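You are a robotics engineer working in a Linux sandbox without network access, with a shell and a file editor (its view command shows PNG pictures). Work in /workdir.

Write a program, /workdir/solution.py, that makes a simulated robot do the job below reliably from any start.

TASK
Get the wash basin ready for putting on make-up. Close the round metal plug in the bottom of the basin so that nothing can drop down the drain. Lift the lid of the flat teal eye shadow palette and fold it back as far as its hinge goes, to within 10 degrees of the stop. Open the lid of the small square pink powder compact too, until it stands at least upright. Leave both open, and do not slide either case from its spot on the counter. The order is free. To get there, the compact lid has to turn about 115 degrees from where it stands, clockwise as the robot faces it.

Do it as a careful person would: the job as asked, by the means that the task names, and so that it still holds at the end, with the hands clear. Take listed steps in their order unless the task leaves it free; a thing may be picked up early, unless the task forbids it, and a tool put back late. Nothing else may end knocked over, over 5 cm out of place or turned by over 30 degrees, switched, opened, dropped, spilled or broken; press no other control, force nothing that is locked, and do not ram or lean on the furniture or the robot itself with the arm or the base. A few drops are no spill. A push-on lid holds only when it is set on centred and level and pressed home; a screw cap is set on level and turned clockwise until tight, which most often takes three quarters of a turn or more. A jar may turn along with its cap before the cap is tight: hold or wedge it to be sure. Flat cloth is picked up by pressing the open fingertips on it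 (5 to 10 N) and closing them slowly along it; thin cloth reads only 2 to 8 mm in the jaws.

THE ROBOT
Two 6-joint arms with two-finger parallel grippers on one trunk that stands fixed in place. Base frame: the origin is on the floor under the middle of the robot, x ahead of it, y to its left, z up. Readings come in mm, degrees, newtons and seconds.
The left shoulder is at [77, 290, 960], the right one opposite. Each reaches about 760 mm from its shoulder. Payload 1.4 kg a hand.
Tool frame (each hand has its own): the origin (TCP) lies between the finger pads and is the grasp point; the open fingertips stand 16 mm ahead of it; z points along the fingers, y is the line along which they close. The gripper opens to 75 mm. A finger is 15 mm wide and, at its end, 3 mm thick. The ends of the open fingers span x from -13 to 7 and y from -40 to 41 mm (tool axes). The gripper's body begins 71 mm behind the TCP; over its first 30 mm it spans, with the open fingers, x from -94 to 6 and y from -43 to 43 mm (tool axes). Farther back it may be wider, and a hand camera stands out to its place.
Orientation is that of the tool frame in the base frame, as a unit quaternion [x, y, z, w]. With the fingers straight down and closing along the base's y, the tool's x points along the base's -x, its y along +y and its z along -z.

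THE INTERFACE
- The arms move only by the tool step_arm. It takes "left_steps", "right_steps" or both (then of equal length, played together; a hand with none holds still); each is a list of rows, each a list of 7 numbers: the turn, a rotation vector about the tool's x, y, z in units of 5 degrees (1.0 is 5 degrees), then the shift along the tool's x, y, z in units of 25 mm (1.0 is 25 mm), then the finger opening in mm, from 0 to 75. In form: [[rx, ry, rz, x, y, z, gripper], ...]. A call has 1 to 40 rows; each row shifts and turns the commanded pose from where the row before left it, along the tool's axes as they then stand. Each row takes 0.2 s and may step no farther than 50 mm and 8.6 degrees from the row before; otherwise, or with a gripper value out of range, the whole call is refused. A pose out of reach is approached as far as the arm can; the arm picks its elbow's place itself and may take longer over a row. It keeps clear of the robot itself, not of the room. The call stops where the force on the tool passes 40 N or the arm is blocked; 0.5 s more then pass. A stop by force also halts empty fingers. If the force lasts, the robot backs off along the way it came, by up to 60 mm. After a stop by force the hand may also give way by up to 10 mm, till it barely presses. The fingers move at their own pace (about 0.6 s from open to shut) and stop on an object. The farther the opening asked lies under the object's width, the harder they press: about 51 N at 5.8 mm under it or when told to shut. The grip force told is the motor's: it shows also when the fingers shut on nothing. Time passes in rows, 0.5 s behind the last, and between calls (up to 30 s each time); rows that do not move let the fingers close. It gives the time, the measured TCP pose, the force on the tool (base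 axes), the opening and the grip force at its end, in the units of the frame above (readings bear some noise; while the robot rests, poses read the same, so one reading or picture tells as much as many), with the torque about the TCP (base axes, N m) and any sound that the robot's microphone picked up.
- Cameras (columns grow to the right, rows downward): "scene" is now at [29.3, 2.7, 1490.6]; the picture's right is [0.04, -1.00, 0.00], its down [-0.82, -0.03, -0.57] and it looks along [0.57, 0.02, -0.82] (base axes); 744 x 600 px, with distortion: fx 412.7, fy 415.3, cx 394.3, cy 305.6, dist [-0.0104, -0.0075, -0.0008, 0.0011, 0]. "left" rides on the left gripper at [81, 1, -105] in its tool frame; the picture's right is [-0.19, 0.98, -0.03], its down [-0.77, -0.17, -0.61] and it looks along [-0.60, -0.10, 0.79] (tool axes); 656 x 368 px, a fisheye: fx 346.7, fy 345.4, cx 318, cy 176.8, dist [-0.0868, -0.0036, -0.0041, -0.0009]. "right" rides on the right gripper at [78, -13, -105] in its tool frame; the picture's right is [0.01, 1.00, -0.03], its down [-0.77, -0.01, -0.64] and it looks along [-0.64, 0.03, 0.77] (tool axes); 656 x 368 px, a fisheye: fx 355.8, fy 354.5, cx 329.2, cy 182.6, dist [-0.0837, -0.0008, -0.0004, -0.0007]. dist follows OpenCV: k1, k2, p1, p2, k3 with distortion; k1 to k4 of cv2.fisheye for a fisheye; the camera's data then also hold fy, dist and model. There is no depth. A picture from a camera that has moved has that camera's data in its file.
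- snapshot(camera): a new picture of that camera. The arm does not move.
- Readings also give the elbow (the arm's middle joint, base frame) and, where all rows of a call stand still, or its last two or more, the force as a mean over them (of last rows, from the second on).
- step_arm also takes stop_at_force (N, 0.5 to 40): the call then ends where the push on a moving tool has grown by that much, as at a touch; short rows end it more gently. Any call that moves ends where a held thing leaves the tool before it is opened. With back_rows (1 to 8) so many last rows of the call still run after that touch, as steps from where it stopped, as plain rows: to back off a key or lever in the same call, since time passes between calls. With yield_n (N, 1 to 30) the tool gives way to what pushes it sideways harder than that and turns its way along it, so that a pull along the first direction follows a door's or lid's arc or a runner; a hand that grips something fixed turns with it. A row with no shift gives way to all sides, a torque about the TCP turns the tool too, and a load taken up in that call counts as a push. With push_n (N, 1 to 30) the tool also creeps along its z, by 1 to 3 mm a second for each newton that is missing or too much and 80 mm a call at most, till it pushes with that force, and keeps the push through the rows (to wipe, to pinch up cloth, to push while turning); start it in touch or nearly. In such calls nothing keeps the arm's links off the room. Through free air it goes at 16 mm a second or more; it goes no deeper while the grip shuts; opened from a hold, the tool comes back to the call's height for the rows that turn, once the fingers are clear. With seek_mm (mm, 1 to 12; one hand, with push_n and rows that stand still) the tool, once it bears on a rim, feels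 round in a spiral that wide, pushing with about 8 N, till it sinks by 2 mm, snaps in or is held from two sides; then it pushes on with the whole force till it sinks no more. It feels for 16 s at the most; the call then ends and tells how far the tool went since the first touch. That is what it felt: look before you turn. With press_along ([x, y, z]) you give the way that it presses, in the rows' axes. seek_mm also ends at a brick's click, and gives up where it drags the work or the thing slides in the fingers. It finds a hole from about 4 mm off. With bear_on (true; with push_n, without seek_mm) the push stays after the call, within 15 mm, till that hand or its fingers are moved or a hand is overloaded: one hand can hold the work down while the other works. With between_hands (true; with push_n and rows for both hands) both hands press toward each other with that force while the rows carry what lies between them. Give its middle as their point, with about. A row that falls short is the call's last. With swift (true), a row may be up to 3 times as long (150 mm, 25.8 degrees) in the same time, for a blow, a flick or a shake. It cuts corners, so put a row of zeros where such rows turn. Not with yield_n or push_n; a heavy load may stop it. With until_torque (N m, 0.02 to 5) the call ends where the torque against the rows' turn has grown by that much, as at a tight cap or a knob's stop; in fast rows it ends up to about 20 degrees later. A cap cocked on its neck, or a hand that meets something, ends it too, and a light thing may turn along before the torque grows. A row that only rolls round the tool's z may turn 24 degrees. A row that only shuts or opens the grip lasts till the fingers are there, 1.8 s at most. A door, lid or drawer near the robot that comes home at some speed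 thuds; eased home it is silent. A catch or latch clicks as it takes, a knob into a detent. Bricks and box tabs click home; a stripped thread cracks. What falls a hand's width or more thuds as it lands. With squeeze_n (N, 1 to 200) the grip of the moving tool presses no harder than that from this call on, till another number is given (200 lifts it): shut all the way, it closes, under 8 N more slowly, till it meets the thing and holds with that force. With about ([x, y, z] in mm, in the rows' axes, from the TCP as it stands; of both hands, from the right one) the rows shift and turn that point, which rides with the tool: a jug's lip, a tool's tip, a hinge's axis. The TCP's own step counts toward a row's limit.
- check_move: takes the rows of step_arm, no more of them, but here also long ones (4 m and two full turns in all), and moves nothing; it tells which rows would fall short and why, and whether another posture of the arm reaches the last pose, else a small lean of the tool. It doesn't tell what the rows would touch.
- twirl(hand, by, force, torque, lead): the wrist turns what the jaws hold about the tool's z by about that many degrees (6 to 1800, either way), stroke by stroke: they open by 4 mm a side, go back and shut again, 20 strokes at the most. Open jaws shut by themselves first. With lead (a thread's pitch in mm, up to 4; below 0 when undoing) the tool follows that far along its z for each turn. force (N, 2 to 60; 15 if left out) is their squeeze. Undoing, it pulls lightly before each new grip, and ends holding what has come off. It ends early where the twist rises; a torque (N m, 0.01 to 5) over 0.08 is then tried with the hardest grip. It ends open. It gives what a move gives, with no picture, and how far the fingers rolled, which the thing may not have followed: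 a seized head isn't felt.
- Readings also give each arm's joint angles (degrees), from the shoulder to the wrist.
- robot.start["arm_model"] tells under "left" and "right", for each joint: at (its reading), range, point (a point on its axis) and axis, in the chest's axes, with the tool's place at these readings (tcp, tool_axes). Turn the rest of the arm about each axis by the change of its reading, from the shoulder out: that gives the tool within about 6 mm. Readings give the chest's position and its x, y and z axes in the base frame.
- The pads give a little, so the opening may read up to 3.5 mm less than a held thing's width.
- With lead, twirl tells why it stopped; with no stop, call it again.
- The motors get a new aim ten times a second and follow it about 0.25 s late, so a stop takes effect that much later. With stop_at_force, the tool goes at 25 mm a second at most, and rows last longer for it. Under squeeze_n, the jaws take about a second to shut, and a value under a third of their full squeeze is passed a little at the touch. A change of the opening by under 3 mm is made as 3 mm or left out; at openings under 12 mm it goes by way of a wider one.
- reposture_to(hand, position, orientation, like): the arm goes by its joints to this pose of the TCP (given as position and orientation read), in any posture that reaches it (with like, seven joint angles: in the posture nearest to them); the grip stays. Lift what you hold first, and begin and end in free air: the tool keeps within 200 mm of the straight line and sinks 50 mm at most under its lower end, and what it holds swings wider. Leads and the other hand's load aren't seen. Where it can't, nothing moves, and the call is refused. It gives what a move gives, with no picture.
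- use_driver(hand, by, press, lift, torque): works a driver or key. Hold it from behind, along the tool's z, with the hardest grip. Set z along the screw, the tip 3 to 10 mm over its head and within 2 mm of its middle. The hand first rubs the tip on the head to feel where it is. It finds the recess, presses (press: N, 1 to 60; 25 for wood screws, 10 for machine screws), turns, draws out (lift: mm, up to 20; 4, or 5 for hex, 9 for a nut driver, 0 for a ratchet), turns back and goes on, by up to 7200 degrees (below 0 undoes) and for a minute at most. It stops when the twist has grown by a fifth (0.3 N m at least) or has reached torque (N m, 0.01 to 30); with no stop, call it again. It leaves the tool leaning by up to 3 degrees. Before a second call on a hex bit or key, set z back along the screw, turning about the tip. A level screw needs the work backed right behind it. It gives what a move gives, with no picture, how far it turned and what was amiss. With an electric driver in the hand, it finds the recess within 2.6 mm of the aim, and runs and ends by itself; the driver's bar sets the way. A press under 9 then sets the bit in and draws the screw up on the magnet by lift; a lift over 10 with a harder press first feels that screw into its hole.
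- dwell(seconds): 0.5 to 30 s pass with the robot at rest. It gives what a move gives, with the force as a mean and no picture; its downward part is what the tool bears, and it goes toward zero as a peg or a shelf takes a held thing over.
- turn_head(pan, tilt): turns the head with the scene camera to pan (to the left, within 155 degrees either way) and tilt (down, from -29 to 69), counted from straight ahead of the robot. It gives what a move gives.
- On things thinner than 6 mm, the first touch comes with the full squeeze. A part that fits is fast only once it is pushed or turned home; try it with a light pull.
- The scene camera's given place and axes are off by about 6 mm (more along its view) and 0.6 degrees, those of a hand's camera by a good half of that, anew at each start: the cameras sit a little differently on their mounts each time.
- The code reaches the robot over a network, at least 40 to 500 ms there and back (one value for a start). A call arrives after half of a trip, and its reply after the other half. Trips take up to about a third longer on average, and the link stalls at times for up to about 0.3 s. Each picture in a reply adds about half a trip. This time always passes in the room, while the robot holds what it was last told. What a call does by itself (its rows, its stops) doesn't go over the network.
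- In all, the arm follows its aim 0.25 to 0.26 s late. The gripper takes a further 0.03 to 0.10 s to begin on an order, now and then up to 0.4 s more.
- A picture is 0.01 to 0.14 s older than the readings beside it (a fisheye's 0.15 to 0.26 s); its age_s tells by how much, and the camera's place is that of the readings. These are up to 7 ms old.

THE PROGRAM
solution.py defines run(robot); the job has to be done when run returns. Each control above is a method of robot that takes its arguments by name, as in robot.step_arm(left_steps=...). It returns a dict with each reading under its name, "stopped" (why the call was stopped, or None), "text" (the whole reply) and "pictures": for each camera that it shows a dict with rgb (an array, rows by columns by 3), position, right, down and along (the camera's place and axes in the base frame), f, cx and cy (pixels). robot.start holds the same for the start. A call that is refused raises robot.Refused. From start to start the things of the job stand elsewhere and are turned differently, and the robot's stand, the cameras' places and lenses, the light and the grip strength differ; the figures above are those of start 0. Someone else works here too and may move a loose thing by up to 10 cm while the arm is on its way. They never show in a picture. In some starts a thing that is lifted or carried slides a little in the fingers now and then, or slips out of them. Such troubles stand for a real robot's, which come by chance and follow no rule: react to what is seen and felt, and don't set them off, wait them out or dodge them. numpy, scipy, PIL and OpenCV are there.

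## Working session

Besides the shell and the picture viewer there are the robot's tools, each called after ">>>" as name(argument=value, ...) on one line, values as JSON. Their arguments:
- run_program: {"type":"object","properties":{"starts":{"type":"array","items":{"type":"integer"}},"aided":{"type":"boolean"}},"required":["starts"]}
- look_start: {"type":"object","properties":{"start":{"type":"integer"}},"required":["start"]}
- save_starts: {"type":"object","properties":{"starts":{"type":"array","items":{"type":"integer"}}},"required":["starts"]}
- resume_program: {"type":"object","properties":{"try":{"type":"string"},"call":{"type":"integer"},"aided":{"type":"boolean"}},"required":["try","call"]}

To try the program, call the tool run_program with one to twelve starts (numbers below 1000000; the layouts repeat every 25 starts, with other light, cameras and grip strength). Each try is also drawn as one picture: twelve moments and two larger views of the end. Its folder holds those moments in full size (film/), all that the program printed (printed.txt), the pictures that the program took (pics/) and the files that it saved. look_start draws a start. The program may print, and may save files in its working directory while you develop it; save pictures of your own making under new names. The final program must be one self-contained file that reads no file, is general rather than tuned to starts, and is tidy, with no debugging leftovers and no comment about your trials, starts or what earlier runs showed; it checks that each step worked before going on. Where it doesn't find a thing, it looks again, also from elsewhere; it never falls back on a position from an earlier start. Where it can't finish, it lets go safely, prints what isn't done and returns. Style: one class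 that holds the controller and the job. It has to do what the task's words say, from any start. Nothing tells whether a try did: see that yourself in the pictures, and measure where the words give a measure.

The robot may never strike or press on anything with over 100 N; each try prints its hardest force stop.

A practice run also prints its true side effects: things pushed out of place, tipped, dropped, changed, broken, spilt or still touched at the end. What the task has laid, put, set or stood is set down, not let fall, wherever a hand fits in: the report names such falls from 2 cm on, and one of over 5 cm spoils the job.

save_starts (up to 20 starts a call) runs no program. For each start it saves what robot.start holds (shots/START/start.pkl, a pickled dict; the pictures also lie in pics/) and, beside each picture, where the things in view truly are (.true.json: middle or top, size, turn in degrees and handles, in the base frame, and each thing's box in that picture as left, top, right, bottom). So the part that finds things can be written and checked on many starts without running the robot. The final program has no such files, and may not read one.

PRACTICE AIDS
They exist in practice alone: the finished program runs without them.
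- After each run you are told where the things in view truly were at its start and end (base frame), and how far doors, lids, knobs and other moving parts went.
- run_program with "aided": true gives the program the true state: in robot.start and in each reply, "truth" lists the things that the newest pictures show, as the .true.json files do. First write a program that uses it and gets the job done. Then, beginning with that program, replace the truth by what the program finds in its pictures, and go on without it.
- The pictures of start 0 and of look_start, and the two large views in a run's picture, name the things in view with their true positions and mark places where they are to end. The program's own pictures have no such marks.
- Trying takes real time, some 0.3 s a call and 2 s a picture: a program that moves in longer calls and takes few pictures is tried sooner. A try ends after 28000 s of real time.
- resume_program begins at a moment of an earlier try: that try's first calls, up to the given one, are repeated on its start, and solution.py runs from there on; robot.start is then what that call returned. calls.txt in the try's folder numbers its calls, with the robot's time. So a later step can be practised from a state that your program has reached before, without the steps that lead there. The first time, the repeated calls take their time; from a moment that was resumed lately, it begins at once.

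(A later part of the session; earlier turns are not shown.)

```bash
cd /workdir && cat src/a_head.py src/b_view.py
```

```text
"""Closes the basin's plug and opens the eye shadow palette and the powder compact.

Lengths are in mm, angles in degrees, poses are 4 x 4 matrices. A case's frame lies in the middle
of its underside: x along the hinge, y toward the tab, z up.
"""
from functools import cache
from itertools import accumulate, product
from types import SimpleNamespace

import cv2
import numpy as np
from scipy.optimize import least_squares
from scipy.spatial.transform import Rotation

X, Y, Z = np.eye(3)
ORIGIN = np.zeros(3)

# The robot.
HANDS = ("left", "right")
OTHER = {"left": "right", "right": "left"}
MIRROR = {"left": -1, "right": 1}
JOINT_RANGE = np.array([[-148, 173], [-88, 118], [2, 175], [-88, 88], [2, 178], [-118, 118]], float)
STRAIGHT_ELBOW = 13.8
JOINT_PLAY = np.array([0.17, 0.75, 0.18, 0.1, 0.06, 0.15])  # half the dead band that friction makes
JOINT_STIFFNESS = np.array([80, 80, 80, 10, 10, 10]) * 1000.0  # N mm per radian
MOST_LEAD = np.array([1.8, 2.6, 3, 2.8, 2, 2])
PARKED = np.array([12, -32, 97, 10, 70, 0.0])
TIP, EYE = np.array([0, 0, 16.0]), np.array([85, 0, -108.0])
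# Spheres (x, y, z, radius) round the gripper's body, the wrist and the camera, in the tool frame.
HAND_SPHERES = np.array([[x, y, z, 14] for x, z in ((-76, -72), (-8, -48), (-16, -76)) for y in (-46, 46)]
                        + [[-44, 0, -122, 32], [-44, 0, -166, 42], [42, 0, -112, 16], [*EYE, 22]], float)
FINGER_SPHERES = np.array([[x, y, z, r] for x, z, r in ((-3, 2, 14), (-22, -32, 24)) for y in (-38, 38)], float)
SHUT_FINGERS = np.array([[x, y * (3 + back / 10), 16 - back]
                         for back in range(0, 40, 2) for x in (6, -5 - 0.92 * back) for y in (-1, 1)])
FINGER_SHAPE = np.array([[6, 0, 16], [-5, 0, 16], [-85, 0, -71], [6, 0, -71.0]])
BODY_CORNERS = np.array([[6, -43, -71], [6, 43, -71.0]])
WRIST_TO_TOOL = np.array([[0, 0, 1, 166.3], [0, 1, 0, 0], [-1, 0, 0, -44], [0, 0, 0, 1]])

# The cases at their nominal size.
CASE_SIZE = {"palette": (130, 70), "compact": (60, 55)}
SHADED_RIM = {"palette": 1.033, "compact": 1.0}  # from afar, the dark sides hardly count to the size
BASE_TOP, HINGE_HEIGHT, LID_TOP, TAB_LENGTH = 11, 11.7, 19, 3
NEARLY_SHUT, AJAR, STOP = 18, 60, 115  # angles of a lid
OPEN_ENOUGH = {"palette": 108, "compact": 94}
TIPPED = 4  # how far an open case leans back as it is set down
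TIGHT = 73.2  # from this span on, the open jaws go over a case only when they are square to it
DRAG_RADIUS = 50  # how far from the palette's middle the counter's friction acts

# How far a case's place, turn and lid may be from where they are expected.
FAR = np.diag([15, 15, 15, 4, 4, 4, 5])
NEAR = np.diag([4, 4, 4, 1.5, 1.5, 1.5, 1.5])
ON_COUNTER = np.diag([12, 12, 0, 0, 0, 6, 5])

# The wash stand.
USUAL_COUNTER_HEIGHT, PLUG_DEPTH, PLUG_TRAVEL, FLANGE_RADIUS, CAP_RADIUS = 800, 113, 14, 28.3, 17.9
BOWL_MIDDLE, BOWL_RIM = np.array([[-22, 10], [155, 225]])  # from the plug; the half axes
BOWL_SIDE, SIDE_WALL = 210, 346  # to the left of the plug


# ---- geometry

def changed(thing, **news):
    return SimpleNamespace(**{**vars(thing), **news})


def unit(v):
    return np.asarray(v, float) / np.linalg.norm(v, axis=-1, keepdims=True)


def pose(position=ORIGIN, rotation=np.eye(3)):
    result = np.eye(4)
    result[:3, :3], result[:3, 3] = rotation, position
    return result


def turn(axis, degrees, about=ORIGIN):
    rotation = Rotation.from_rotvec(unit(axis) * np.radians(degrees)).as_matrix()
    return pose(about - rotation @ about, rotation)


def axes(z, x):
    """Rotation with this z axis and an x axis as near as can be to the one given."""
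    z = unit(z)
    x = unit(x - z * (x @ z))
    return np.column_stack([x, np.cross(z, x), z])


def apply(frame, points):
    return np.asarray(points, float) @ frame[:3, :3].T + frame[:3, 3]


def inverse(frame):
    return pose(-frame[:3, :3].T @ frame[:3, 3], frame[:3, :3].T)


def twist(frame):
    """The rotation vector of a pose, in degrees."""
    return np.degrees(Rotation.from_matrix(frame[:3, :3]).as_rotvec())


def nudge(x, about=ORIGIN):
    """Pose that turns by the rotation vector x[3:6] about a point and shifts by x[:3]."""
    rotation = Rotation.from_rotvec(np.radians(x[3:6])).as_matrix()
    return pose(x[:3] + about - rotation @ about, rotation)


def spin(index, radians):
    """Rotation about the x, y or z axis."""
    c, s = np.cos(radians), np.sin(radians)
    i, j = (index + 1) % 3, (index + 2) % 3
    result = np.eye(3)
    result[i, i], result[j, j], result[j, i], result[i, j] = c, c, s, -s
    return result


def from_box(points, low, high):
    return np.linalg.norm(np.maximum(0, np.maximum(np.subtract(low, points), points - high)), axis=-1)


def sphere_gap(first, second):
    return (np.linalg.norm(first[0][:, None] - second[0], axis=-1) - first[1][:, None] - second[1]).min()


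# ---- the arms

def shoulder(hand):
    return np.array([60, -300 * MIRROR[hand], 960.0])


def chain(hand, joints):
    """Forward kinematics: the tool's pose, and a point on and the axis of each joint."""
    s, q = MIRROR[hand], np.radians(joints)
    links = (([0, 0, 0], 2, s, 0), ([20, 0, 0], 1, 1, 0), ([0, 0, 264], 1, 1, np.pi / 2),
             ([245, 0, 60], 1, 1, 0), ([74, 0, 0], 2, -s, np.pi / 2), ([0, 0, 0], 0, s, 0))
    point, rotation, points, directions = shoulder(hand), np.eye(3), [], []
    for angle, (offset, index, sign, zero) in zip(q, links):
        point = point + rotation @ offset
        points.append(point)
        directions.append(sign * rotation[:, index])
        rotation = rotation @ spin(index, sign * (angle - zero))
    return pose(point, rotation) @ WRIST_TO_TOOL, np.array(points), np.array(directions)


def joints_for(hand, tool):
    """Inverse kinematics; the farther a pose lies out of reach, the more the elbow comes out overstretched."""
    s, wrist = MIRROR[hand], tool @ inverse(WRIST_TO_TOOL)
    w = wrist[:3, 3] - shoulder(hand)
    yaw = np.arctan2(w[1], w[0])
    local = spin(2, -yaw) @ wrist[:3, :3]
    pitch, swing = np.arctan2(-local[2, 0], local[0, 0]), np.arcsin(np.clip(local[1, 0], -1, 1))
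    rest = (spin(1, pitch) @ spin(2, swing)).T @ local
    out, up = np.hypot(w[0], w[1]) - 20 - 74 * np.cos(pitch), w[2] + 74 * np.sin(pitch)
    upper, fore = 264, np.hypot(245, 60)
    cosine = (out ** 2 + up ** 2 - upper ** 2 - fore ** 2) / (2 * upper * fore)
    bend = np.arccos(max(cosine, -1)) if cosine < 1 else -min(np.arccosh(cosine), 1.5)
    lift = np.arctan2(out, up) - np.arctan2(fore * np.sin(bend), upper + fore * np.cos(bend))
    elbow = bend + np.arctan2(60, 245)
    return np.degrees([s * yaw, lift, elbow, pitch - lift - elbow + np.pi / 2, np.pi / 2 - s * swing,
                       s * np.arctan2(rest[2, 1], rest[1, 1])])


def jacobian(hand, joints, point):
    """Motion of a tool point (mm per radian) and turn of the tool, for each joint."""
    tool, points, directions = chain(hand, joints)
    return np.vstack([np.cross(directions, apply(tool, point) - points).T, directions.T])


# ---- finding cases, the plug and the fingertips in pictures

def project(view, points):
    """Pixels of points that are given in the camera's frame."""
    x, y, z = np.moveaxis(np.asarray(points, float), -1, 0)
    d = view.dist
    if view.fisheye:
        radius = np.hypot(x, y) + 1e-9
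        angle = np.arctan2(radius, z)
        gain = angle * np.polyval([*d[::-1], 1], np.minimum(angle, 1.3) ** 2) / radius
        u, v = x * gain, y * gain
    else:
        a, b = x / z, y / z
        r2 = a * a + b * b
        gain = 1 + r2 * (d[0] + r2 * (d[1] + r2 * d[4]))
        u = a * gain + 2 * d[2] * a * b + d[3] * (r2 + 2 * a * a)
        v = b * gain + 2 * d[3] * a * b + d[2] * (r2 + 2 * b * b)
    return np.stack([u, v], -1) * view.matrix[[0, 1], [0, 1]] + view.matrix[:2, 2]


def pixels_of(view, points):
    return project(view, apply(inverse(view.camera), points))


def sample(image, pixels):
    pixels = np.asarray(pixels, np.float32)
    return cv2.remap(image, pixels[..., 0], pixels[..., 1], cv2.INTER_LINEAR, borderMode=cv2.BORDER_REPLICATE)


def tint(view, kind):
    """How teal or how pink each pixel is, whatever its brightness."""
    r, g, b = np.moveaxis(np.log(cv2.GaussianBlur(view.rgb, (0, 0), 0.7) + 12), -1, 0)
    return 1.5 * r + 0.7 * b - 2.2 * g if kind == "compact" else 0.85 * g + 0.15 * b - r


def rounded_box(width, depth, bottom, top, radius=2.5):
    angles = np.radians([0, 30, 60, 90])
    ball = np.array([spin(2, around) @ spin(1, -up) @ X for up in angles[:3] for around in angles] + [Z])
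    corner = np.array([width, depth, top - bottom]) / 2 + radius * (ball - 1)
    return np.vstack([corner * signs for signs in product((-1, 1), repeat=3)]) + Z * (top + bottom) / 2


def hinge(case):
    return np.array([0, -CASE_SIZE[case.kind][1] / 2, HINGE_HEIGHT]) * case.scale


def lid_swing(case, angle):
    """The lid's motion from shut, in the case's frame."""
    return turn(X, angle, hinge(case))


def with_lid(case, angle):
    """The case opened to another angle. The base stays where it is, unless a hand holds the lid."""
    by_lid = hasattr(case, "grip") and case.grip.part != "base"
    return changed(case, lid=angle, frame=case.frame @ lid_swing(case, (case.lid - angle) * by_lid))


def case_pixels(view, case, points):
    """Pixels of points of the unscaled, shut case; those above the base ride on the lid."""
    scaled = points * case.scale
    placed = np.where(points[..., 2:] > BASE_TOP + 0.1, apply(lid_swing(case, case.lid), scaled), scaled)
    return project(view, apply(inverse(view.camera) @ case.frame, placed))


def outline(view, case, count=120):
    """Points of the case on its outline in a view, with their pixels and outward normals."""
    spans = [(0, BASE_TOP), (HINGE_HEIGHT, LID_TOP)] if case.lid else [(0, LID_TOP)]
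    parts = []
    for span in spans:
        box = rounded_box(*CASE_SIZE[case.kind], *span)
        placed = apply(lid_swing(case, case.lid * (span[0] > 0)), box * case.scale)
        seen = apply(inverse(view.camera) @ case.frame, placed)
        seen = seen @ axes(seen.mean(0), X)
        flat = (1000 * seen[:, :2] / seen[:, 2:]).astype(np.float32)
        ring = cv2.convexHull(flat, returnPoints=False)[:, 0]
        ring = np.r_[ring, ring[0]]
        length = np.r_[0, np.cumsum(np.linalg.norm(np.diff(flat[ring], axis=0), axis=1))]
        stations = np.linspace(0, length[-1], count, endpoint=False)
        k = np.searchsorted(length, stations, "right") - 1
        edge = box[ring[k + 1]] - box[ring[k]]
        points = box[ring[k]] + edge * ((stations - length[k]) / np.diff(length)[k])[:, None]
        pixels = case_pixels(view, case, points)
        normals = unit(case_pixels(view, case, points + 1e-3 * edge) - pixels) @ [[0, -1], [1, 0]]
        parts.append((points, pixels, normals * np.sign(((pixels - pixels.mean(0)) * normals).sum())))
    if len(parts) == 2:
        shapes = [part[1].astype(np.float32) for part in parts[::-1]]
        free = [np.array([cv2.pointPolygonTest(shape, tuple(p), True) < -2 for p in part[1].tolist()])
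                for part, shape in zip(parts, shapes)]
        if np.sum(free) > 20:
            parts = [[item[keep] for item in part] for part, keep in zip(parts, free)]
    return [np.vstack(items) for items in zip(*parts)]


def varied(case, change):
    """The case shifted and turned along its own axes by change[:6], its lid, unless it is shut, by change[6]."""
    lid = np.clip(case.lid + change[6], 0, STOP + 2) if case.lid else 0
    return changed(case, frame=case.frame @ nudge(change, Z * BASE_TOP), lid=lid)


def match_case(view, case, spread, any_lid=False):
    """The case shifted, turned and opened until it covers as much of its own colour and as little else as can be."""
    def slab(outer, inner):
        ring, half = np.array([[-1, -1], [1, -1], [1, 1], [-1, 1]]), np.array(CASE_SIZE[case.kind]) / 2
        rings = (0, outer), (0, inner), (3, inner)
        return case.scale * np.vstack([np.c_[ring * (half - rim), [z] * 4] for rim, z in rings])

    sight, size = apply(inverse(view.camera) @ case.frame, Z * BASE_TOP), 200
    gaze = axes(sight, X)
    focal = size / 2 * np.linalg.norm(sight) / (CASE_SIZE[case.kind][0] / 2 + 75)
    rays = np.dstack([*(np.mgrid[:size, :size][::-1] - size / 2), np.full((size, size), focal)])
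    pixels = project(view, rays @ gaze.T)
    shade = tint(view, case.kind)
    shade -= np.median(shade)
    lit = np.clip((cv2.blur(view.rgb.max(-1), (3, 3)) - 35) / 30 + 3 * np.maximum(0, shade - 0.4), 0.05, 1)
    shown = (np.abs(pixels / shade.shape[::-1] - 0.5) < 0.5).all(-1)
    faint = 0.22 if view.fisheye else 0.11  # the head sees the thin rims blurred, but on an even ground
    votes = sample(np.clip(1.83 * (shade / faint - 1), -1, 1) * lit, pixels) * shown
    worth = np.stack([0 * votes, votes, np.clip(votes, -0.03, 0.9)]).reshape(3, -1)  # ground, paint, mirror or powder
    slabs, to_gaze = (slab(0, BASE_TOP), slab(LID_TOP, HINGE_HEIGHT)), inverse(view.camera @ pose(ORIGIN, gaze))

    def score(trial):
        canvas = np.zeros((size, size), np.uint8)
        frames = to_gaze @ trial.frame, to_gaze @ trial.frame @ lid_swing(trial, trial.lid)
        base_first = sum(frame[:3, 2] @ apply(frames[0], hinge(case)) for frame in frames) < 0
        for index in (0, 1) if base_first else (1, 0):
            points = apply(frames[index], slabs[index])
            flat = np.int32(16 * (focal * points[:, :2] / np.maximum(points[:, 2:], 20) + size / 2))
            cv2.fillConvexPoly(canvas, cv2.convexHull(flat[:8]), 1, shift=4)
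            if (points[4] - points[0]) @ points[4] < 0:
                cv2.fillConvexPoly(canvas, flat[8:], 2, shift=4)
        covered = np.flatnonzero(canvas)
        return worth[canvas.ravel()[covered], covered].sum() / 20

    def search(start, spread):
        mean, scatter = np.zeros(7), np.eye(7)
        for _ in range(20):
            best = np.array(sorted(chance.multivariate_normal(mean, scatter, 50),
                                   key=lambda x: x @ x / 2 - score(varied(start, spread @ x)))[:10])
            mean, scatter = best.mean(0), 0.6 * scatter + 0.04 * (best - mean).T @ (best - mean)
        return varied(start, spread @ mean)

    chance = np.random.default_rng(0)
    found = search(case, spread)
    if any_lid:
        starts = [found] + [search(with_lid(case, lid), spread) for lid in (0, 50, 100)]
        starts = [max((with_lid(start, lid) for lid in range(0, STOP + 1, 2)), key=score) for start in starts]
        other = max((search(start, np.minimum(spread, 2.5)) for start in starts), key=score)
        found = other if score(other) > 1.12 * score(found) else found
    return changed(found, lid=found.lid * (found.lid > 6))


def case_mask(view, kind, centre, radius):
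    """The case-coloured patch near a pixel, and the tint that parts it from its ground."""
    shade = tint(view, kind)
    smooth = cv2.GaussianBlur(shade, (0, 0), 2.5 if view.fisheye else 1.2)
    rows, columns = np.indices(shade.shape)
    near = np.hypot(columns - centre[0], rows - centre[1]) < radius
    if near.sum() < 500:
        return None, 0
    ground, peak = np.percentile(smooth, 50), smooth[near].max()
    if peak - ground < 0.2:
        return None, 0
    _, labels = cv2.connectedComponents((smooth > ground + min(0.55 * (peak - ground), 0.4)).astype(np.uint8))
    mask = labels == 1 + np.argmax(np.bincount(labels[near])[1:])
    return mask, ground + min(0.6 * (np.median(shade[mask]) - ground), 0.36)


def find_edges(view, shade, level, pixels, normals, reach):
    """How far along each normal the case's colour ends, and which of these edges can be trusted."""
    steps = np.arange(-reach - 4, reach + 4.1, 0.5)
    probes = pixels[:, None] + normals[:, None] * steps[:, None]
    profile = sample(shade, probes)
    gathered = np.cumsum(np.clip((profile - level) / 0.1, -0.5, 1), 1)
    best = np.argmax(gathered - np.minimum.accumulate(gathered, 1), 1)
    valid = (best >= 8) & (best < len(steps) - 9)
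    window = np.clip(best, 8, len(steps) - 10)[:, None] + np.arange(-6, 10)
    tints = np.take_along_axis(profile, window, 1)
    colours = np.take_along_axis(sample(view.rgb, probes), window[..., None], 1)
    inner, outer = tints[:, :3].mean(1), tints[:, -3:].mean(1)
    paint, ground = colours[:, 1:5].mean(1), unit(colours[:, -3:].mean(1) + 0.1)
    own = paint - ground * (paint * ground).sum(1)[:, None]
    share = np.clip((colours[:, 3:-3] * own[:, None]).sum(-1) / ((own ** 2).sum(1)[:, None] + 0.1), 0, 1)
    offsets = steps[window[:, 3]] + 0.5 * share.sum(1)
    found = pixels + normals * offsets[:, None]
    valid &= (inner - outer > 0.15) & (found > 4).all(1) & (found < np.array(shade.shape[::-1]) - 5).all(1)
    dark = colours[:, -3:].max((1, 2)) < 0.55 * colours[:, :3].max((1, 2))
    return offsets, valid & ~(dark & (reach > 5))


def fit_case(view, case, spread, reaches):
    """The case moved until its outline matches the view; support is the share that then does."""
    pixels = outline(view, case)[1]
    mask, level = case_mask(view, case.kind, pixels.mean(0), np.ptp(pixels, axis=0).max() / 2 + 12)
    shade = tint(view, case.kind)
    if case.lid:
        level = min(level, np.median(shade) + (0.24 if view.fisheye else 0.15))

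    def moved(x):
        return varied(case, spread @ x)

    x, misses = np.zeros(7), np.array([np.inf])
    for reach in reaches if mask is not None else ():
        points, pixels, normals = outline(view, moved(x))
        offsets, valid = find_edges(view, shade, level, pixels, normals, reach)
        points, normals, found = points[valid], normals[valid], (pixels + normals * offsets[:, None])[valid]

        def gaps(x):
            return ((case_pixels(view, moved(x), points) - found) * normals).sum(1)

        def cost(x):
            scaled = gaps(x) / max(0.7, reach / 8)
            return np.r_[np.sign(scaled) * np.sqrt(np.log1p(scaled ** 2)), x]

        x = least_squares(cost, x, max_nfev=25, xtol=1e-4, ftol=1e-4).x
        shown = ((pixels > 4) & (pixels < np.array(shade.shape[::-1]) - 5)).all(1).sum()
        misses = np.r_[np.abs(gaps(x)), np.full(max(0, max(shown, len(pixels) // 2) - len(points)), np.inf)]
    return changed(moved(x), support=np.mean(misses < 1.5), miss=np.minimum(misses, 2).mean())


def plan_view(view, image, centre, half, step):
    """An image redrawn as seen from above on the level of a point, and the place of each pixel."""
    span = np.arange(-half, half + step / 2, step)
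    places = np.stack(np.meshgrid(span, span, [0.0]), -1)[:, :, 0] + centre
    return sample(image, pixels_of(view, places)), places


def spot_case(view, kind, level):
    """Finds a shut case in the head's view on a counter of about this height, or None."""
    shade, places = plan_view(view, tint(view, kind), [560, 200, level + BASE_TOP], 630, 3)
    pixels = pixels_of(view, places)
    shown = (pixels > 0).all(-1) & (pixels < view.rgb.shape[1::-1]).all(-1) & (np.abs(places[..., 0] - 560) < 320)
    core = cv2.erode(cv2.GaussianBlur(shade, (0, 0), 2.5), np.ones((7, 7)))
    coarse = cv2.resize(shade, None, fx=0.1, fy=0.1, interpolation=cv2.INTER_AREA)
    around = cv2.resize(cv2.medianBlur(coarse, 5), shade.shape[::-1])
    lift = np.where(shown, core - around, 0)
    if lift.max() < 0.2:
        return None
    near = np.linalg.norm(places - places.reshape(-1, 3)[lift.argmax()], axis=-1) < CASE_SIZE[kind][0]
    centre = places[near & (lift > lift.max() / 2)].mean(0) - BASE_TOP * Z
    fits = [fit_case(view, SimpleNamespace(kind=kind, scale=1.0, lid=0, frame=pose(centre, spin(2, yaw))),
                     np.diag([40, 40, 40, 0, 0, 25, 0]), (12, 5, 3, 2)) for yaw in np.radians(range(0, 180, 30))]
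    best = max(fits, key=lambda fit: fit.support - 0.2 * fit.miss)
    scale = (view.camera[2, 3] - level) / (view.camera[2, 3] - best.frame[2, 3])
    if best.support < 0.8 or scale < 0.84:
        return None
    return changed(rescaled(view, best, scale), scale=min(scale * SHADED_RIM[kind], 1.08))


def rescaled(view, case, scale):
    """The case of another size that looks the same in this view."""
    eye = view.camera[:3, 3]
    position = eye + (case.frame[:3, 3] - eye) * scale / case.scale
    return changed(case, scale=scale, frame=pose(position, case.frame[:3, :3]))


def tab_evidence(view, case):
    """How much the middle of the front, left, back and right edge stands out as gold."""
    r, g, b = np.moveaxis(np.log(cv2.GaussianBlur(view.rgb, (0, 0), 0.6) + 12), -1, 0)
    gold, scores = (r + g) / 2 - b, []
    for quarter in range(4):
        edge = CASE_SIZE[case.kind][1 - quarter % 2] / 2
        grid = np.stack(np.meshgrid(np.arange(-20, 20.1), edge + np.arange(-1, 7.1, 0.5), [16.0]), -1)[:, :, 0]
        patch = cv2.blur(sample(gold, case_pixels(view, case, grid @ spin(2, quarter * np.pi / 2).T)), (1, 3))
        middle = np.minimum(patch[:, 14:20].mean(1), patch[:, 21:27].mean(1))
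        scores.append(max(0, (middle - np.maximum(patch[:, 2:10].mean(1), patch[:, 31:39].mean(1))).max()))
    return np.array(scores) * ([1, 1, 1, 1] if case.kind == "compact" else [1, 0, 1, 0])


def spot_plug(view, guess, reach):
    """The middle of the grey disc in the bowl near a guessed place, and how clearly it shows."""
    logs, places = plan_view(view, np.log(view.rgb + 12), guess, reach + 44, 1.5)
    r, g, b = np.moveaxis(logs - np.median(logs, (0, 1)), -1, 0)
    grey = np.clip(b - (r + g) / 2 - 2 * np.maximum(0, np.abs(r - g) - 0.15), -0.05, 0.3)
    radius = 1.5 * np.hypot(*np.mgrid[-29:30, -29:30])
    sector = np.floor(np.arctan2(*np.mgrid[-29:30, -29:30]) / np.pi * 4) % 8

    def mean(where):
        return cv2.filter2D(grey, -1, np.float32(where / where.sum()))

    disc, bowl = (radius > 10) & (radius < 24), (radius > 28) & (radius < 42)
    steps = np.sort([mean(disc & (sector == k)) - mean(bowl & (sector == k)) for k in range(8)], axis=0)
    score = np.where(np.linalg.norm(places - guess, axis=-1) < reach, steps[:5].mean(0), 0)
    return places.reshape(-1, 3)[score.argmax()], score.max()


def fit_plug(view, guess):
    """The middle of the drain's flange on the level guessed, its seeming size, and how clearly it shows."""
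    guess = spot_plug(view, guess, 70)[0]
    light, places = plan_view(view, np.log(view.rgb[..., 2] + 12), guess, 75, 0.5)
    light = cv2.GaussianBlur(light, (0, 0), 1)
    slope = cv2.Scharr(light, -1, 1, 0) + 1j * cv2.Scharr(light, -1, 0, 1)
    grain = slope ** 2 / (np.abs(slope) ** 2 + 0.2)
    offsets = np.tensordot([0.5j, 0.5], np.mgrid[-70:71, -70:71], 1)

    def rim(radius):
        ring = np.maximum(0, 1 - np.abs(np.abs(offsets) - radius) / 0.75)
        kernel = ring / ring.sum() * np.exp(2j * np.angle(offsets))
        return sum(cv2.filter2D(np.float32(part(grain)), -1, np.float32(part(kernel))) for part in (np.real, np.imag))

    eye, best = view.camera[:3, 3], SimpleNamespace(clearness=-np.inf)
    for scale in np.arange(0.88, 1.15, 0.02):
        flange = np.where(np.linalg.norm(places - guess, axis=-1) < 38, rim(FLANGE_RADIUS * scale), 0)
        centre = places.reshape(-1, 3)[flange.argmax()]
        for height in (0, 3, 7, 11, 13, 15):
            gain = 1 / (1 - scale * height / (eye[2] - guess[2]))
            near = np.linalg.norm((places - eye - gain * (centre - eye))[..., :2], axis=-1) < 1.2
            clearness = flange.max() + rim(CAP_RADIUS * scale * gain)[near].max(initial=0)
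            if clearness > best.clearness:
                best = SimpleNamespace(clearness=clearness, centre=centre, scale=scale)
    return best


def cap_drop(before, after, cap):
    """How far the plug's cap, which the first view shows at this point, has gone down in the second."""
    def patch(view, drop):
        blue = cv2.GaussianBlur(view.rgb[..., 2], (0, 0), 0.6)
        light, places = plan_view(view, np.log(blue + 12), cap - drop * Z, 14, 1)
        return light[np.linalg.norm((places - cap)[..., :2], axis=-1) < 14]

    return max(np.arange(-3, 20, 0.5), key=lambda drop: np.corrcoef(patch(before, 0), patch(after, drop))[0, 1])


def edge_heading(view, centre):
    """The direction, up to quarter turns, of the level edges round a point, in radians."""
    light, places = plan_view(view, np.log(view.rgb.mean(-1) + 12), centre, 380, 2.5)
    light = cv2.GaussianBlur(light, (0, 0), 1.2)
    slope = cv2.Scharr(light, -1, 1, 0) + 1j * cv2.Scharr(light, -1, 0, 1)
    keep = (places[..., 0] > 290) & (np.linalg.norm(places - centre, axis=-1) < 380) & (np.abs(slope) > 0.5)
    slope, flat = slope[keep], (places[keep] - centre) @ [1, 1j, 0]
    headings, scores = np.radians(np.arange(0, 180, 0.5)), []
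    for heading in headings:
        along = np.abs(np.sin(np.angle(slope) - heading)) < 0.12
        lines = np.bincount(((flat[along] * np.exp(-1j * heading)).real / 5 + 80).astype(int))
        scores.append((lines ** 2.0).sum())
    return headings[np.argmax(np.sqrt(scores[:180]) + np.sqrt(scores[180:]))]


def fingertip_pixel(light, guess, side):
    """The topmost point of the dark finger near a pixel; it slants down to the left (side = -1) or to the right."""
    def mean(where):
        return cv2.filter2D(np.log(light + 12), -1, np.float32(where / where.sum()))

    down, out = np.mgrid[-16:17, -16:17] * np.reshape([1, side], (2, 1, 1))
    around = [mean(np.hypot(down - row, out - column) < 3.5) for row, column in ((-5, 0), (1, 10), (1, -10))]
    wedge = np.min(around, axis=0) - mean((down > 1) & (np.abs(out - 0.45 * down) < 1.5 + 0.15 * down))
    pixels = np.dstack(np.indices(light.shape)[::-1])
    tip = pixels.reshape(-1, 2)[np.where(np.linalg.norm(pixels - guess, axis=-1) < 36, wedge, 0).argmax()]
    grid = tip + np.dstack(np.mgrid[-40:40, -28:28][::-1]) / 4
    patch = sample(cv2.GaussianBlur(light, (0, 0), 0.6), grid)
    dark = patch <= (np.percentile(patch, 4) + np.median(patch[20:32, 12:44])) / 2
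    finger = np.logical_and.accumulate(dark.sum(1)[::-1] >= 8)[::-1]
    top = np.argmax(finger)
    return np.array([np.average(grid[0, :, 0], weights=dark[top:top + 12].sum(0) + 1e-9), grid[top, 0, 1]])


def fit_mount(view, light, mount):
    """The camera's pose on the hand, corrected by where the open fingertips show."""
    tips = np.array([[5.5, -39.6, 16], [5.5, 39.6, 16]])
    guesses = project(view, apply(inverse(mount), tips))
    seen = np.array([fingertip_pixel(light, guess, side) for guess, side in zip(guesses, (-1, 1))])

    def moved(x):
        return nudge(x * np.repeat([2.5, 0.3], 3), mount[:3, 3]) @ mount

    def cost(x):
        return np.r_[(project(view, apply(inverse(moved(x)), tips)) - seen).ravel() / 0.4, x]

    return moved(least_squares(cost, np.zeros(6)).x)
```

```bash
cd /workdir && cat src/e_case.py
```

```text
    # ---- gripping a case

    @staticmethod
    def lifting_grips(case):
        if case.kind == "compact":
            choices = [(0, 0, X), (0, 0, Y)]
        else:
            end = CASE_SIZE[case.kind][0] * case.scale / 2 - 10
            choices = product([side * x for x in (30, 42, end) for side in (-1, 1)], (-8, -4, 0, 4, 8), [Y])
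        grips = []
        for (x, roll, across), lean, side, deepest in product(choices, range(-60, 61, 4), (1, -1), (12, 9)):
            depth = deepest + abs(lean) / 20 - 1.1 * abs(roll)
            if depth > 5:
                grip = edge_grip(case, x, lean, side, depth, roll=roll, across=across)
                grips.append(changed(grip, cost=grip.cost + 0.5 * abs(roll) + 14 - depth))
        return grips

    def corner_grips(self, case):
        """Pinches on a corner that hangs over the bowl. Their ways end where the lower finger is still sure of room."""
        corners, grips = np.array(list(product((-1, 1), (-1, 1), [0]))), []
        for choice in product(corners, (9, 13, 17, 21, 25), range(-60, 61, 10), (4, 8, 12, 16), (1, -1)):
            grip = corner_grip(case, *choice)
            tip = apply(inverse(self.room) @ case.frame, grip.under)
            inside = 200 * (1 - np.linalg.norm((tip[:2] - BOWL_MIDDLE) / BOWL_RIM))
            if inside > 0:
                grip.way.append(pose(np.clip(16 - inside, 0, choice[1] - 6) * grip.normal) @ grip.frame)
                grips.append(changed(grip, cost=grip.cost + 2 * max(0, 15 - inside)))
        return grips

    @staticmethod
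    def lid_places(case):
        end = CASE_SIZE[case.kind][0] * case.scale / 2 - 12
        places = (0,) if case.kind == "compact" else (0, -end / 2, end / 2, -end, end)
        return product(places, range(-70, 71, 5), (1, -1))

    def setting_grips(self, case):
        """Pinches on the lid's faces for setting the case down, each with the lid at some angle to the counter."""
        upright = 6 if case.kind == "compact" else 25
        stances = {130: 28, STOP + TIPPED: 0, 103: upright, 88: 30, 75: 32, 62: 35, 53: 38, 45: 45}  # angle: cost
        grips = [face_grip(case, *place, stance) for place in self.lid_places(case) for stance in stances]
        return [changed(grip, cost=grip.cost + stances[grip.lid],
                        later=[standing(changed(case, lid=grip.lid), grip.lid, max(0, STOP - grip.lid)) @ grip.frame])
                for grip in grips]

    def folding_grips(self, case):
        places = [place for place in self.lid_places(case) if abs(place[0]) < 35]
        pushes = product(places, (6, 12, 18, 26, 34)) if case.kind == "palette" else ()
        spreads = product(places, (33, 38, 44, 50, 56, 63, 70))
        return [lid_spread(case, *way) for way in spreads] + [lid_push(case, *way) for way in pushes]

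    @staticmethod
    def passing_grips(held, up):
        """Pinches on the lid (up = 1) or on the base of a held case that keep clear of the holder's fingers."""
        def pinch(x, lean, side):
            grip = edge_grip(held, x, lean, side, depth, up, roll)
            return changed(grip, cost=grip.cost + 3 * max(0, 9 - finger_gap(grip.frame, inverse(held.frame))))

        if up < 0:
            places, depth, roll = (-18, 18, -21, 21), 8 * held.scale, 0.7
        else:
            places, depth, roll = ((-22, 22, -34, 34), 6.5, 2) if held.kind == "palette" else ((0,), 7, -2)
        return [min((pinch(x, lean, side) for x in places), key=lambda grip: grip.cost)
                for lean, side in product((-34, -17, 17, 34), (1, -1))]

    def best_grip(self, frame, grips, hands=HANDS):
        """The hand and the grip that suit a case in this pose best; without any, the score is minus infinity."""
        best = SimpleNamespace(score=-np.inf)
        for grip, hand in product(sorted(grips, key=lambda grip: grip.cost), hands):
            postures = [joints_for(hand, frame @ tool) for tool in (grip.frame, *grip.later[-1:])]
            slack = min(self.slack(q) for q in postures)
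            score = min(slack, 25) - 2 * max(0, 14 - slack) - grip.cost
            if slack > 3 and score > best.score:
                gap = min(self.clearance(hand, q) for q in (*postures, joints_for(hand, frame @ grip.way[0])))
                score -= max(0, 35 - gap) + 5 * max(0, 19 - gap)
                in_reach = (self.slack(joints_for(hand, frame @ tool)) > 2 for tool in grip.way)
                if gap > 0 and score > best.score and all(in_reach):
                    best = changed(grip, hand=hand, score=score)
        return best

    def approach(self, case, grip, any_lid=False):
        """Follows a grip's way in, steering by the hand's camera. Returns the case as last seen."""
        def placed(tool):
            swing = case.lid * (case.lid > NEARLY_SHUT) - grip.lid if grip.part in ("lid", "faces") else 0
            return case.frame @ lid_swing(case, swing) @ tool

        def missing(tool):
            return apply(inverse(placed(tool)) @ self.tool(hand), TIP) - TIP

        if grip.score == -np.inf:
            raise RuntimeError(f"the {case.kind} is out of the fingers' reach")
        hand, planned, tight = grip.hand, case, grip.span * case.scale > TIGHT
        self.opening[hand] = 75.0
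        start = inverse(case.frame) @ self.aside(hand, case.frame @ stand_off(case, grip))
        self.travel(hand, self.posture(hand, case.frame @ start))
        case = self.track(hand, case, FAR, least=0.25 if case.lid else 0.4, any_lid=any_lid)
        self.held = {holder: with_lid(held, case.lid) for holder, held in self.held.items()}
        if self.held and abs(case.lid - grip.lid) > 20:
            raise RuntimeError("the lid doesn't stand as expected")
        self.homes.setdefault(case.kind, planned)
        if tight:
            self.open_wide(hand)
        self.opening[hand] = grip.opening
        outward = grip.normal @ grip.frame[:3, :3]
        self.exits[hand] = outward + unit(EYE - TIP)
        for share in (0.2, 0.65) if grip.rise > 10 else (0, 0.3, 0.65):
            self.settle(hand, placed((1 - share) * start + share * grip.way[0]), tries=2, within=4, mm=15)
            case = self.track(hand, case, NEAR)
        self.untouched = self.seen, case
        resting, way, index, again = case, [*grip.way, grip.way[-1]], 0, False
        for _ in range(len(way) + 13):
            target = placed(way[index])
            along = unit(np.cross(target[:3, 1], target[:3, :3] @ outward))
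            target[:3, 3] += along * np.clip((apply(self.tool(hand), TIP) - apply(target, TIP)) @ along, -1, 1)
            self.settle(hand, target, tries=3, mm=4)
            case = self.track(hand, case, NEAR, least=0 if index else 0.18)
            if tight and not self.held and np.hypot(*twist(inverse(resting.frame) @ case.frame)[:2]) > 8:
                self.tries_left = 0
                raise RuntimeError(f"the {case.kind} is too wide for the jaws and tips under them")
            if tight and index >= len(way) - 2 and missing(way[index]) @ outward > 2.5:
                self.press_on(hand, case.frame[:3, :3] @ grip.normal * (-6 if self.held else -8))
                case = self.track(hand, case, NEAR, least=0)
            miss = missing(way[index])
            caught = grip.span > 0 and miss @ outward > 5.5 and not (tight and 2 < index < len(way) - 2)
            if caught and again:
                index, again = 0, False
            else:
                again = caught or (not again and index == 0 and np.linalg.norm(miss * [1, 2, 1]) > 6)
                index += not again
            if index >= len(way) - (np.linalg.norm(miss) < 3):
                return case
        raise RuntimeError(f"the {hand} fingers don't get round the {case.kind}")

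    def seize_corner(self, case, grip):
        """Slides on as far as the bowl lets, pinches, and rises until the case lies flat between the jaws."""
        self.settle(grip.hand, case.frame @ grip.frame, tries=1, mm=2, stop_at_force=18)
        self.grip(grip.hand, 0, squeeze_n=20)
        held, _ = clamped(changed(case, frame=inverse(self.tool(grip.hand)) @ case.frame, grip=grip), 0)
        self.move(grip.hand, pose(30 * Z) @ self.aim[grip.hand], mm=5)
        return changed(case, frame=self.tool(grip.hand) @ held.frame)

    def take(self, case, grip, any_lid=False):
        """Pinches the case. Returns where it stood before it was touched, as this arm reads it."""
        case, hand = self.approach(case, grip, any_lid), grip.hand
        if grip.part == "corner":
            case = self.seize_corner(case, grip)
        expected, measured = grip.span * case.scale, any(held.grip.part != "corner" for held in self.held.values())
        width = self.grip(hand, max(0, expected - 9), squeeze_n=20) + 0.4
        short, on_fingers = width < expected - 6, measured and width > expected + 2.5
        if (short or on_fingers) and grip.part != "corner":
            self.grip(hand, grip.opening)
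            self.settle(hand, self.tool(hand) @ pose((-6 if short else 4) * unit(self.exits[hand])), tries=2, mm=4)
            width = self.grip(hand, max(0, expected - 9), squeeze_n=20) + 0.4
        if abs(width - expected) > 2.5 + 0.04 * expected * (not measured):
            raise RuntimeError(f"the {hand} hand has missed the {case.kind}")
        if not measured and grip.part in ("lid", "base"):
            case = rescaled(self.seen, case, width / grip.span)
        width = self.grip(hand, 0, squeeze_n=200)
        self.held[hand] = changed(case, frame=inverse(self.tool(hand)) @ case.frame, grip=grip, width=width)
        self.review(hand)
        return rescaled(*self.untouched, case.scale).frame

    def review(self, hand, swing=3):
        """Looks how the case lies in the hand. Only a hand on the lid's faces sees how far it is open."""
        held = self.held[hand]
        if held.grip.part == "corner":  # the camera sees only the case's edge
            return held
        if held.grip.part == "faces":
            self.held[hand], spread = clamped(held, swing)
            case = self.track(hand, self.carried(hand), spread, least=0)
        else:
            case = changed(self.track(hand, self.carried(hand), NEAR, least=0), lid=held.lid)
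        if case.support > 0.3:
            self.held[hand] = changed(case, frame=inverse(self.tool(hand)) @ case.frame)
        return self.held[hand]

    def carried(self, hand):
        return changed(self.held[hand], frame=self.tool(hand) @ self.held[hand].frame)

    def release(self, hand):
        """Lets go of what the hand holds, if anything, and draws the fingers away from the work."""
        self.grip(hand, self.held.pop(hand).grip.opening if hand in self.held else 75)
        self.withdraw(hand)

    def withdraw(self, hand):
        if hand in self.exits:
            away = self.aside(hand, self.aim[hand] @ pose(70 * unit(self.exits.pop(hand))))
            self.move(hand, *[chain(hand, self.posture(hand, tool))[0] for tool in self.line(hand, away, mm=10)])

    def lift(self, hand, height=40):
        start, aim = self.tool(hand), self.aim[hand]
        self.move(hand, pose(50 * Z) @ aim, mm=5)
        if self.tool(hand)[2, 3] < start[2, 3] + 12:
            self.move(hand, aim)
            self.release(hand)
            raise RuntimeError("the case doesn't come off the counter")
        self.move(hand, self.aside(hand, pose((height - 30) * Z) @ self.aim[hand] @ pose(-20 * Z)), mm=10)

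    def set_down(self, hand, spot, stance):
        """Stands the case on a spot, front edge first and its lid at this angle to the counter, and lets go."""
        def over(height, droop=0):
            return pose(height * Z) @ spot @ standing(held, stance, droop) @ inverse(held.frame)

        held = self.held[hand]
        above = over(42, max(0, held.lid - stance)) @ pose(30 * unit(EYE - TIP))
        self.travel(hand, self.posture(hand, self.aside(hand, above)))
        held = self.review(hand, swing=12 + (STOP - held.lid) / 3)
        pivot, droop = apply(held.frame, hinge(held)), max(0, held.lid - stance)
        self.settle(hand, over(14, droop), pivot)
        for angle in np.arange(droop, 10, -12):
            self.settle(hand, over(2, angle), pivot, tries=1, mm=3)
        for check in (held.grip.part == "faces", False):
            for height in (-3, -9, -15):
                self.settle(hand, over(height), pivot, tries=1, mm=2)
                if apply(self.tool(hand), pivot)[2] > apply(over(height), pivot)[2] + 3.5:
                    break
            error = self.misplacement(held, stance) if check else np.zeros(6)
            if np.linalg.norm(error) < 8:
                break
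            spot = spot @ nudge(0.9 * error)
            self.settle(hand, over(8), pivot, tries=2, mm=3)
        self.lids[held.kind] = min(stance, held.lid, STOP)
        self.release(hand)

    def misplacement(self, held, stance):
        """The shift and turn that would bring a case, still held but down, to its spot, if the head can see it."""
        home = self.off_wall(self.homes[held.kind])
        frame = home.frame @ lid_swing(home, max(0, stance - held.lid))
        case = self.track("scene", changed(home, frame=frame, lid=min(stance, held.lid)), ON_COUNTER, least=0)
        error = inverse(case.frame) @ frame
        return np.r_[error[:3, 3], twist(error)] * [1, 1, 0, 0, 0, 1] * (case.support > 0.4)

    # ---- working with both hands

    def meeting(self, holder, held, grips, swing):
        """The other hand's best grip on a held case, with the posture in which the holder offers it."""
        hand = OTHER[holder]
        now = np.r_[self.joints(holder), self.joints(hand)]

        def stations(grip):
            hold, half = inverse(held.frame), lid_swing(held, swing / 2)
            away = pose(35 * grip.normal) @ grip.frame @ pose(35 * unit(EYE - TIP))
            return [(hold, grip.frame), (inverse(half) @ hold, half @ grip.frame),
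                    (hold, stand_off(held, grip)), (inverse(half) @ hold, half @ away)]

        def merit(frame, index, floor):
            score = -grips[index].cost - from_box(frame[:3, 3], [320, -150, 980], [450, 150, 1200])
            score -= 60 * (held.lid > 30) * max(0, -0.1 - (frame @ turn(X, -swing / 2))[2, 2])
            postures, ease = [], 30
            for side, tool in zip((holder, hand) * 4, np.concatenate(tools[index])):
                q = joints_for(side, frame @ tool)
                ease = min(ease, self.slack(q), 82 - abs(q[4] - 90), 165 - q[2])
                postures.append((side, q))
                if score + 1.5 * ease < floor:
                    return -np.inf
            score += 1.5 * ease - 0.02 * np.abs(np.r_[postures[0][1], postures[1][1]] - now).sum()
            if score > floor:
                gap = min(sphere_gap(self.spheres(*a), self.spheres(*b)) for a, b in zip(postures[::2], postures[1::2]))
                score += min(0, gap - 25) + min(0, *(self.clearance(*item) - 50 for item in postures))
            return score

        tools, found = [stations(grip) for grip in grips], [(-100, pose(), 0)] * 4
        for rotation in Rotation.random(2500, self.chance).as_matrix():
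            frame = pose(self.chance.uniform([330, -120, 990], [440, 120, 1180]), rotation)
            found += [(merit(frame, index, found[3][0]), frame, index) for index in range(len(grips))]
            found = sorted(found, key=lambda item: -item[0])[:4]
        for size, rank in product(np.linspace(1, 0.2, 150), range(4)):
            score, frame, index = found[rank]
            frame = nudge(size * self.chance.normal(size=6) * np.repeat([20, 10], 3), frame[:3, 3]) @ frame
            found[rank] = max(found[rank], (merit(frame, index, score), frame, index), key=lambda item: item[0])
        score, frame, index = max(found, key=lambda item: item[0])
        return changed(grips[index], hand=hand, score=score, offer=joints_for(holder, frame @ inverse(held.frame)))

    def base_grips(self, held, setting):
        """Pinches on the base, the dearer the worse the other hand can reach the lid's faces later on."""
        grips, faces = self.passing_grips(held, -1), [face_grip(held, *setting.place, AJAR)]
        for grip in grips:
            ajar = changed(held, frame=inverse(grip.frame), lid=AJAR)
            grip.cost += max(0, 20 - self.meeting(OTHER[setting.hand], ajar, faces, STOP - AJAR).score)
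        return grips

    def join(self, holder, grips, swing=0, any_lid=False):
        """The free hand takes one of these grips on the case that the holder has."""
        grip = self.meeting(holder, self.held[holder], grips, swing)
        if grip.score + grip.cost < -15:
            raise RuntimeError("the hands find no place to meet")
        self.travel(grip.hand, PARKED)
        self.travel(holder, grip.offer)
        self.review(holder)
        self.take(self.carried(holder), grip, any_lid)

    def unfold(self, upper, angle):
        """Turns the lid, which the upper hand holds, and the base apart until they stand at this angle."""
        paths, half = {}, (angle - self.held[upper].lid) / 2
        for hand, held in self.held.items():
            swings = np.linspace(0, half if hand == upper else -half, 20)
            paths[hand] = [self.aim[hand] @ held.frame @ lid_swing(held, swing) @ inverse(held.frame)
                           for swing in swings]
        if self.follow(paths):
            raise RuntimeError("the hands were stopped while turning the lid")
        self.held = {hand: with_lid(held, angle) for hand, held in self.held.items()}

    def next_hold(self, setting, unsure):
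        """Gives the base to the lower hand, and turns the lid farther with a new grip of the upper one."""
        upper, lower = setting.hand, OTHER[setting.hand]
        if lower not in self.held:
            self.release(lower)
            held = self.review(upper)
            self.join(upper, self.base_grips(held, setting), any_lid=unsure and held.grip.part != "corner")
        self.release(upper)
        held = self.review(lower)
        if held.lid < 35:
            self.join(lower, self.passing_grips(held, 1), AJAR - held.lid, unsure)
            self.unfold(upper, AJAR)
            for squeeze in (6, 200):  # seats the base anew, so that no strain is left to shut the lid
                self.grip(lower, 0, squeeze_n=squeeze)
        else:
            self.join(lower, [face_grip(held, *setting.place, held.lid)], STOP - held.lid, unsure)
            self.unfold(upper, STOP - 2)

    def open_in_hands(self, setting):
        """Opens the lifted case between the hands, until the one that is to set it down carries it by the lid."""
        upper, troubles = setting.hand, 0
        for _ in range(14):
            try:
                self.next_hold(setting, unsure=troubles > 0)
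                troubles = 0
            except RuntimeError as trouble:
                troubles += 1
                if troubles > 5 or not self.held:
                    raise
                print(f"Trying again, as {trouble}.")
            if upper in self.held and self.held[upper].grip.part == "faces":
                self.release(OTHER[upper])
                return self.travel(OTHER[upper], PARKED)
        raise RuntimeError("the hands don't get the lid open")
```

```bash
cd /workdir && cat src/dbg.py dev/j6.py; dev/tr 105 all | grep -n "CHECK"; ls runs/105*; cat runs/105_start230/printed.txt | head
```

```text
import pickle,time,traceback
np.set_printoptions(precision=1,suppress=True,linewidth=200)
_print=print
def print(*a,file=None):
    _print(*a,file=Dev.F) if not Dev.F.closed else _print(*a)
class Spy:
    def __init__(s,r): s.r=r;s.start=r.start;s.Refused=r.Refused;s.n=0;s.truth={};s.first={};s.note(r.start)
    def note(s,res):
        for t in res.get('truth',[]) or []:
            n=t['name']
            if n=='compact lid': n='plid' if np.linalg.norm(np.subtract(t['handles'][0],t['pivot']))>65 else 'clid'
            s.truth[n]=dict(t,n=s.n);s.first.setdefault(n,t)
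    def __getattr__(s,k):
        def f(**a):
            res=getattr(s.r,k)(**a);s.n+=1;s.note(res)
            for l in res['text'].split('\n'):
                if k!='snapshot' and l.strip() and not l.startswith(('left_','right_','time_s','chest','head','stops so')) and 'allow a turn' not in l: print(s.n,'TEXT',l[:150])
            return res
        return f
class Dev(Basin):
    F=open('track.txt','w');LOG=[];VIEWS=[];MARKS={}
    def follow(s,paths,**k):
        r=Basin.follow(s,paths,**k)
        for h in paths: s.LOG.append(dict(n=s.robot.n,t=s.state['time_s'],h=h,aim=s.aim[h],tool=s.tool(h),q=s.joints(h),lag=s.lag(h),g=s.width(h),stop=r))
        return r
    def look(s,name):
        v=Basin.look(s,name)
        s.VIEWS.append(dict(v.__dict__,name=name,rgb=v.rgb.astype(np.uint8),n=s.robot.n,truth=dict(s.robot.truth),tools={h:s.tool(h) for h in HANDS},widths={h:s.width(h) for h in HANDS}))
        return v
    def track(s,h,case,*a,**k):
        try: f=Basin.track(s,h,case,*a,**k)
        finally: s.VIEWS[-1]['guess']=vars(case)
        s.VIEWS[-1]['fit']=vars(f);T=inverse(f.frame)@(s.tool(h) if h in HANDS else case.frame@pose(-TIP));y=T[:3,1]*np.sign(T[np.argmax(np.abs(T[:3,1])),1]);t=s.robot.truth.get(f.kind[0]+'lid',{})
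        print(s.robot.n,h[0],f'sup {f.support:.2f} k{f.scale:.3f} L{f.lid:.0f}',apply(T,TIP),'y',np.degrees(y).round().astype(int),h in HANDS and s.width(h),t.get('now'),file=s.F)
        return f
    def take(s,case,grip,*a,**k):
        T=getattr(grip,'frame',np.eye(4));print('TAKE',case.kind,getattr(grip,'hand',0),apply(T,TIP),T[:3,2]*100,'score',np.round(grip.score))
        return Basin.take(s,case,grip,*a,**k)
    def set_down(s,h,home,stance):
        s.mark('down%d'%s.robot.n,args=(h,home,stance));k=s.held[h].kind
        Basin.set_down(s,h,home,stance);print('DOWN',k,round(stance))
    def where(s,k):
        t=s.robot.truth.get(k[0]+'lid');t0=s.robot.first.get(k[0]+'lid')
        if not t: return ''
        c=[np.add(x['pivot'],np.cross(Z,x['axis'])*CASE_SIZE[k][1]/2) for x in (t0,t)]
        return 'true %.0f off %s yaw %.0f'%(t['now'],(c[1]-c[0]).round(),np.degrees(np.arctan2(np.cross(t0['axis'],t['axis'])[2],np.dot(t0['axis'],t['axis']))))
    def from_above(s,case):
        f=Basin.from_above(s,case);e=inverse(case.frame)@f.frame
        print('SEEN',f.kind,'lid %.0f'%f.lid,(f.frame-case.frame)[:2,3].round(),twist(e)[2].round(),s.where(f.kind));return f
    def misplacement(s,held,stance):
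        r=Basin.misplacement(s,held,stance);h=s.homes[held.kind];o=s.off_wall(h);v=s.VIEWS[-1];e=inverse(v['guess']['frame'])@v['fit']['frame']
        print('CHECK',held.kind,'sup %.2f'%v['fit']['support'],(v['fit']['frame']-v['guess']['frame']+o.frame-h.frame)[:2,3].round(),twist(e)[2].round(),'fix' if np.linalg.norm(r)>=8 else '',s.where(held.kind),s.robot.n-s.robot.truth[held.kind[0]+'lid']['n']);return r
    def turning_plan(s,case,spot,deg,ease):
        h=s.homes.get(case.kind,case).frame;r=Basin.turning_plan(s,case,spot,deg,ease)
        print('AT',(case.frame-h)[:2,3].round(),twist(inverse(h)@case.frame)[2].round(),s.where(case.kind))
        if r[1]: f=case.frame@r[1].motion;print('  PLAN',deg,'cost %.0f'%r[0],r[1].point[:2].round(),'to',(f-h)[:2,3].round(),twist(inverse(h)@f)[2].round())
        return r
    def approach(s,case,grip,*a):
        if hasattr(grip,'stroke'): print('  WAY',apply(grip.frame,TIP),grip.frame[:3,2]*100,grip.stroke,'score %.0f'%grip.score)
        return Basin.approach(s,case,grip,*a)
    def fold_back(s,case):
        s.mark('spread%d'%s.robot.n,args=(case,));print('SPREAD');Basin.fold_back(s,case)
    def open_in_hands(s,setting):
        s.mark('up%d'%s.robot.n,args=(setting,));print('SETTING',setting.place,setting.lid,round(setting.score));return Basin.open_in_hands(s,setting)
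    def survey(s):
        Basin.survey(s)
        if 'tip-out tray' in s.robot.truth: e=inverse(s.true_room())@s.room;print('ROOM',e[:3,3],twist(e)[2].round(1))
        s.mark('plug')
    def press_down(s,h,target,force):
        r=Basin.press_down(s,h,target,force);print('PRESS',h,force,'aim',apply(target,TIP),'level %.0f'%r);return r
    def open_case(s,kind):
        s.mark(kind);return Basin.open_case(s,kind)
    def mark(s,tag,**extra):
        print('MARK',tag,s.robot.n,s.state['time_s'])
        s.MARKS[tag]=(s.state['time_s'],pickle.dumps(dict({k:v for k,v in s.__dict__.items() if k not in('robot','state','seen')},**extra)))
    def true_room(s):
        T=s.robot.truth;o=np.array(T['basin stopper']['centre'],float);v=np.array(T['tip-out tray']['axis'],float);v=unit(v*np.sign(v[1]))
        return pose(o+97*Z,np.column_stack([np.cross(v,Z),v,Z]))
    def tell(s,*names):
        print('     true',*[' '.join(f'{k} {t[k]}' for k in('centre','now','yaw','tilt') if k in t)+' |' for t in(s.robot.truth.get(n,{}) for n in names)])
def run(robot):
    b=Dev(Spy(robot))
    if 'RESUME' in globals(): b.__dict__.update(pickle.loads(RESUME))
    try: job(b)
    except Exception: print(''.join(l for l in traceback.format_exc().splitlines(True)[-9:] if '^^' not in l))
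    pickle.dump(dict(log=b.LOG,marks=b.MARKS),open('log.pkl','wb'));pickle.dump(b.VIEWS,open('views.pkl','wb'));b.F.close();print(' '*3000)
_drop=cap_drop
def cap_drop(*a):
    r=_drop(*a);print('DROP',r);return r
def job(b):
    b.work()
49:CHECK compact sup 0.86 [-5. -1.] -3.0  true 115 off [-6. -1.  1.] yaw -2 0
110:CHECK palette sup 0.00 [-10. -10.] 10.0  true 115 off [12. -4. -1.] yaw -1 0
164:CHECK compact sup 0.93 [3. 3.] -0.0  true 115 off [2. 3. 0.] yaw -0 0
216:CHECK palette sup 0.42 [ -2. -13.] 1.0  true 45 off [ -3. -14.   1.] yaw -1 0
runs/105_start118:
calls.txt
film
film.png
log.pkl
pics
printed.txt
solution.py
track.txt
views.pkl

runs/105_start230:
calls.txt
film
film.png
log.pkl
pics
printed.txt
solution.py
track.txt
views.pkl
                                                                                                                                                                                                                                                                                                                                                                                                                                                                                                                                                                                                                                                                                                                                                                                                                                                                                                                                                                                                                                                                                                                                                                                                                                                                                                                                                                                                                                                                                                                                                                                                                                                                                                             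                                                                                                                                                                                                                                                                                                                                                                                                                                                                                                                                                                                                                                                                                                                                                                                                                                                                                                                                                                                                                                                                                                                                                                                                                                                                                                                                                                                                           
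```

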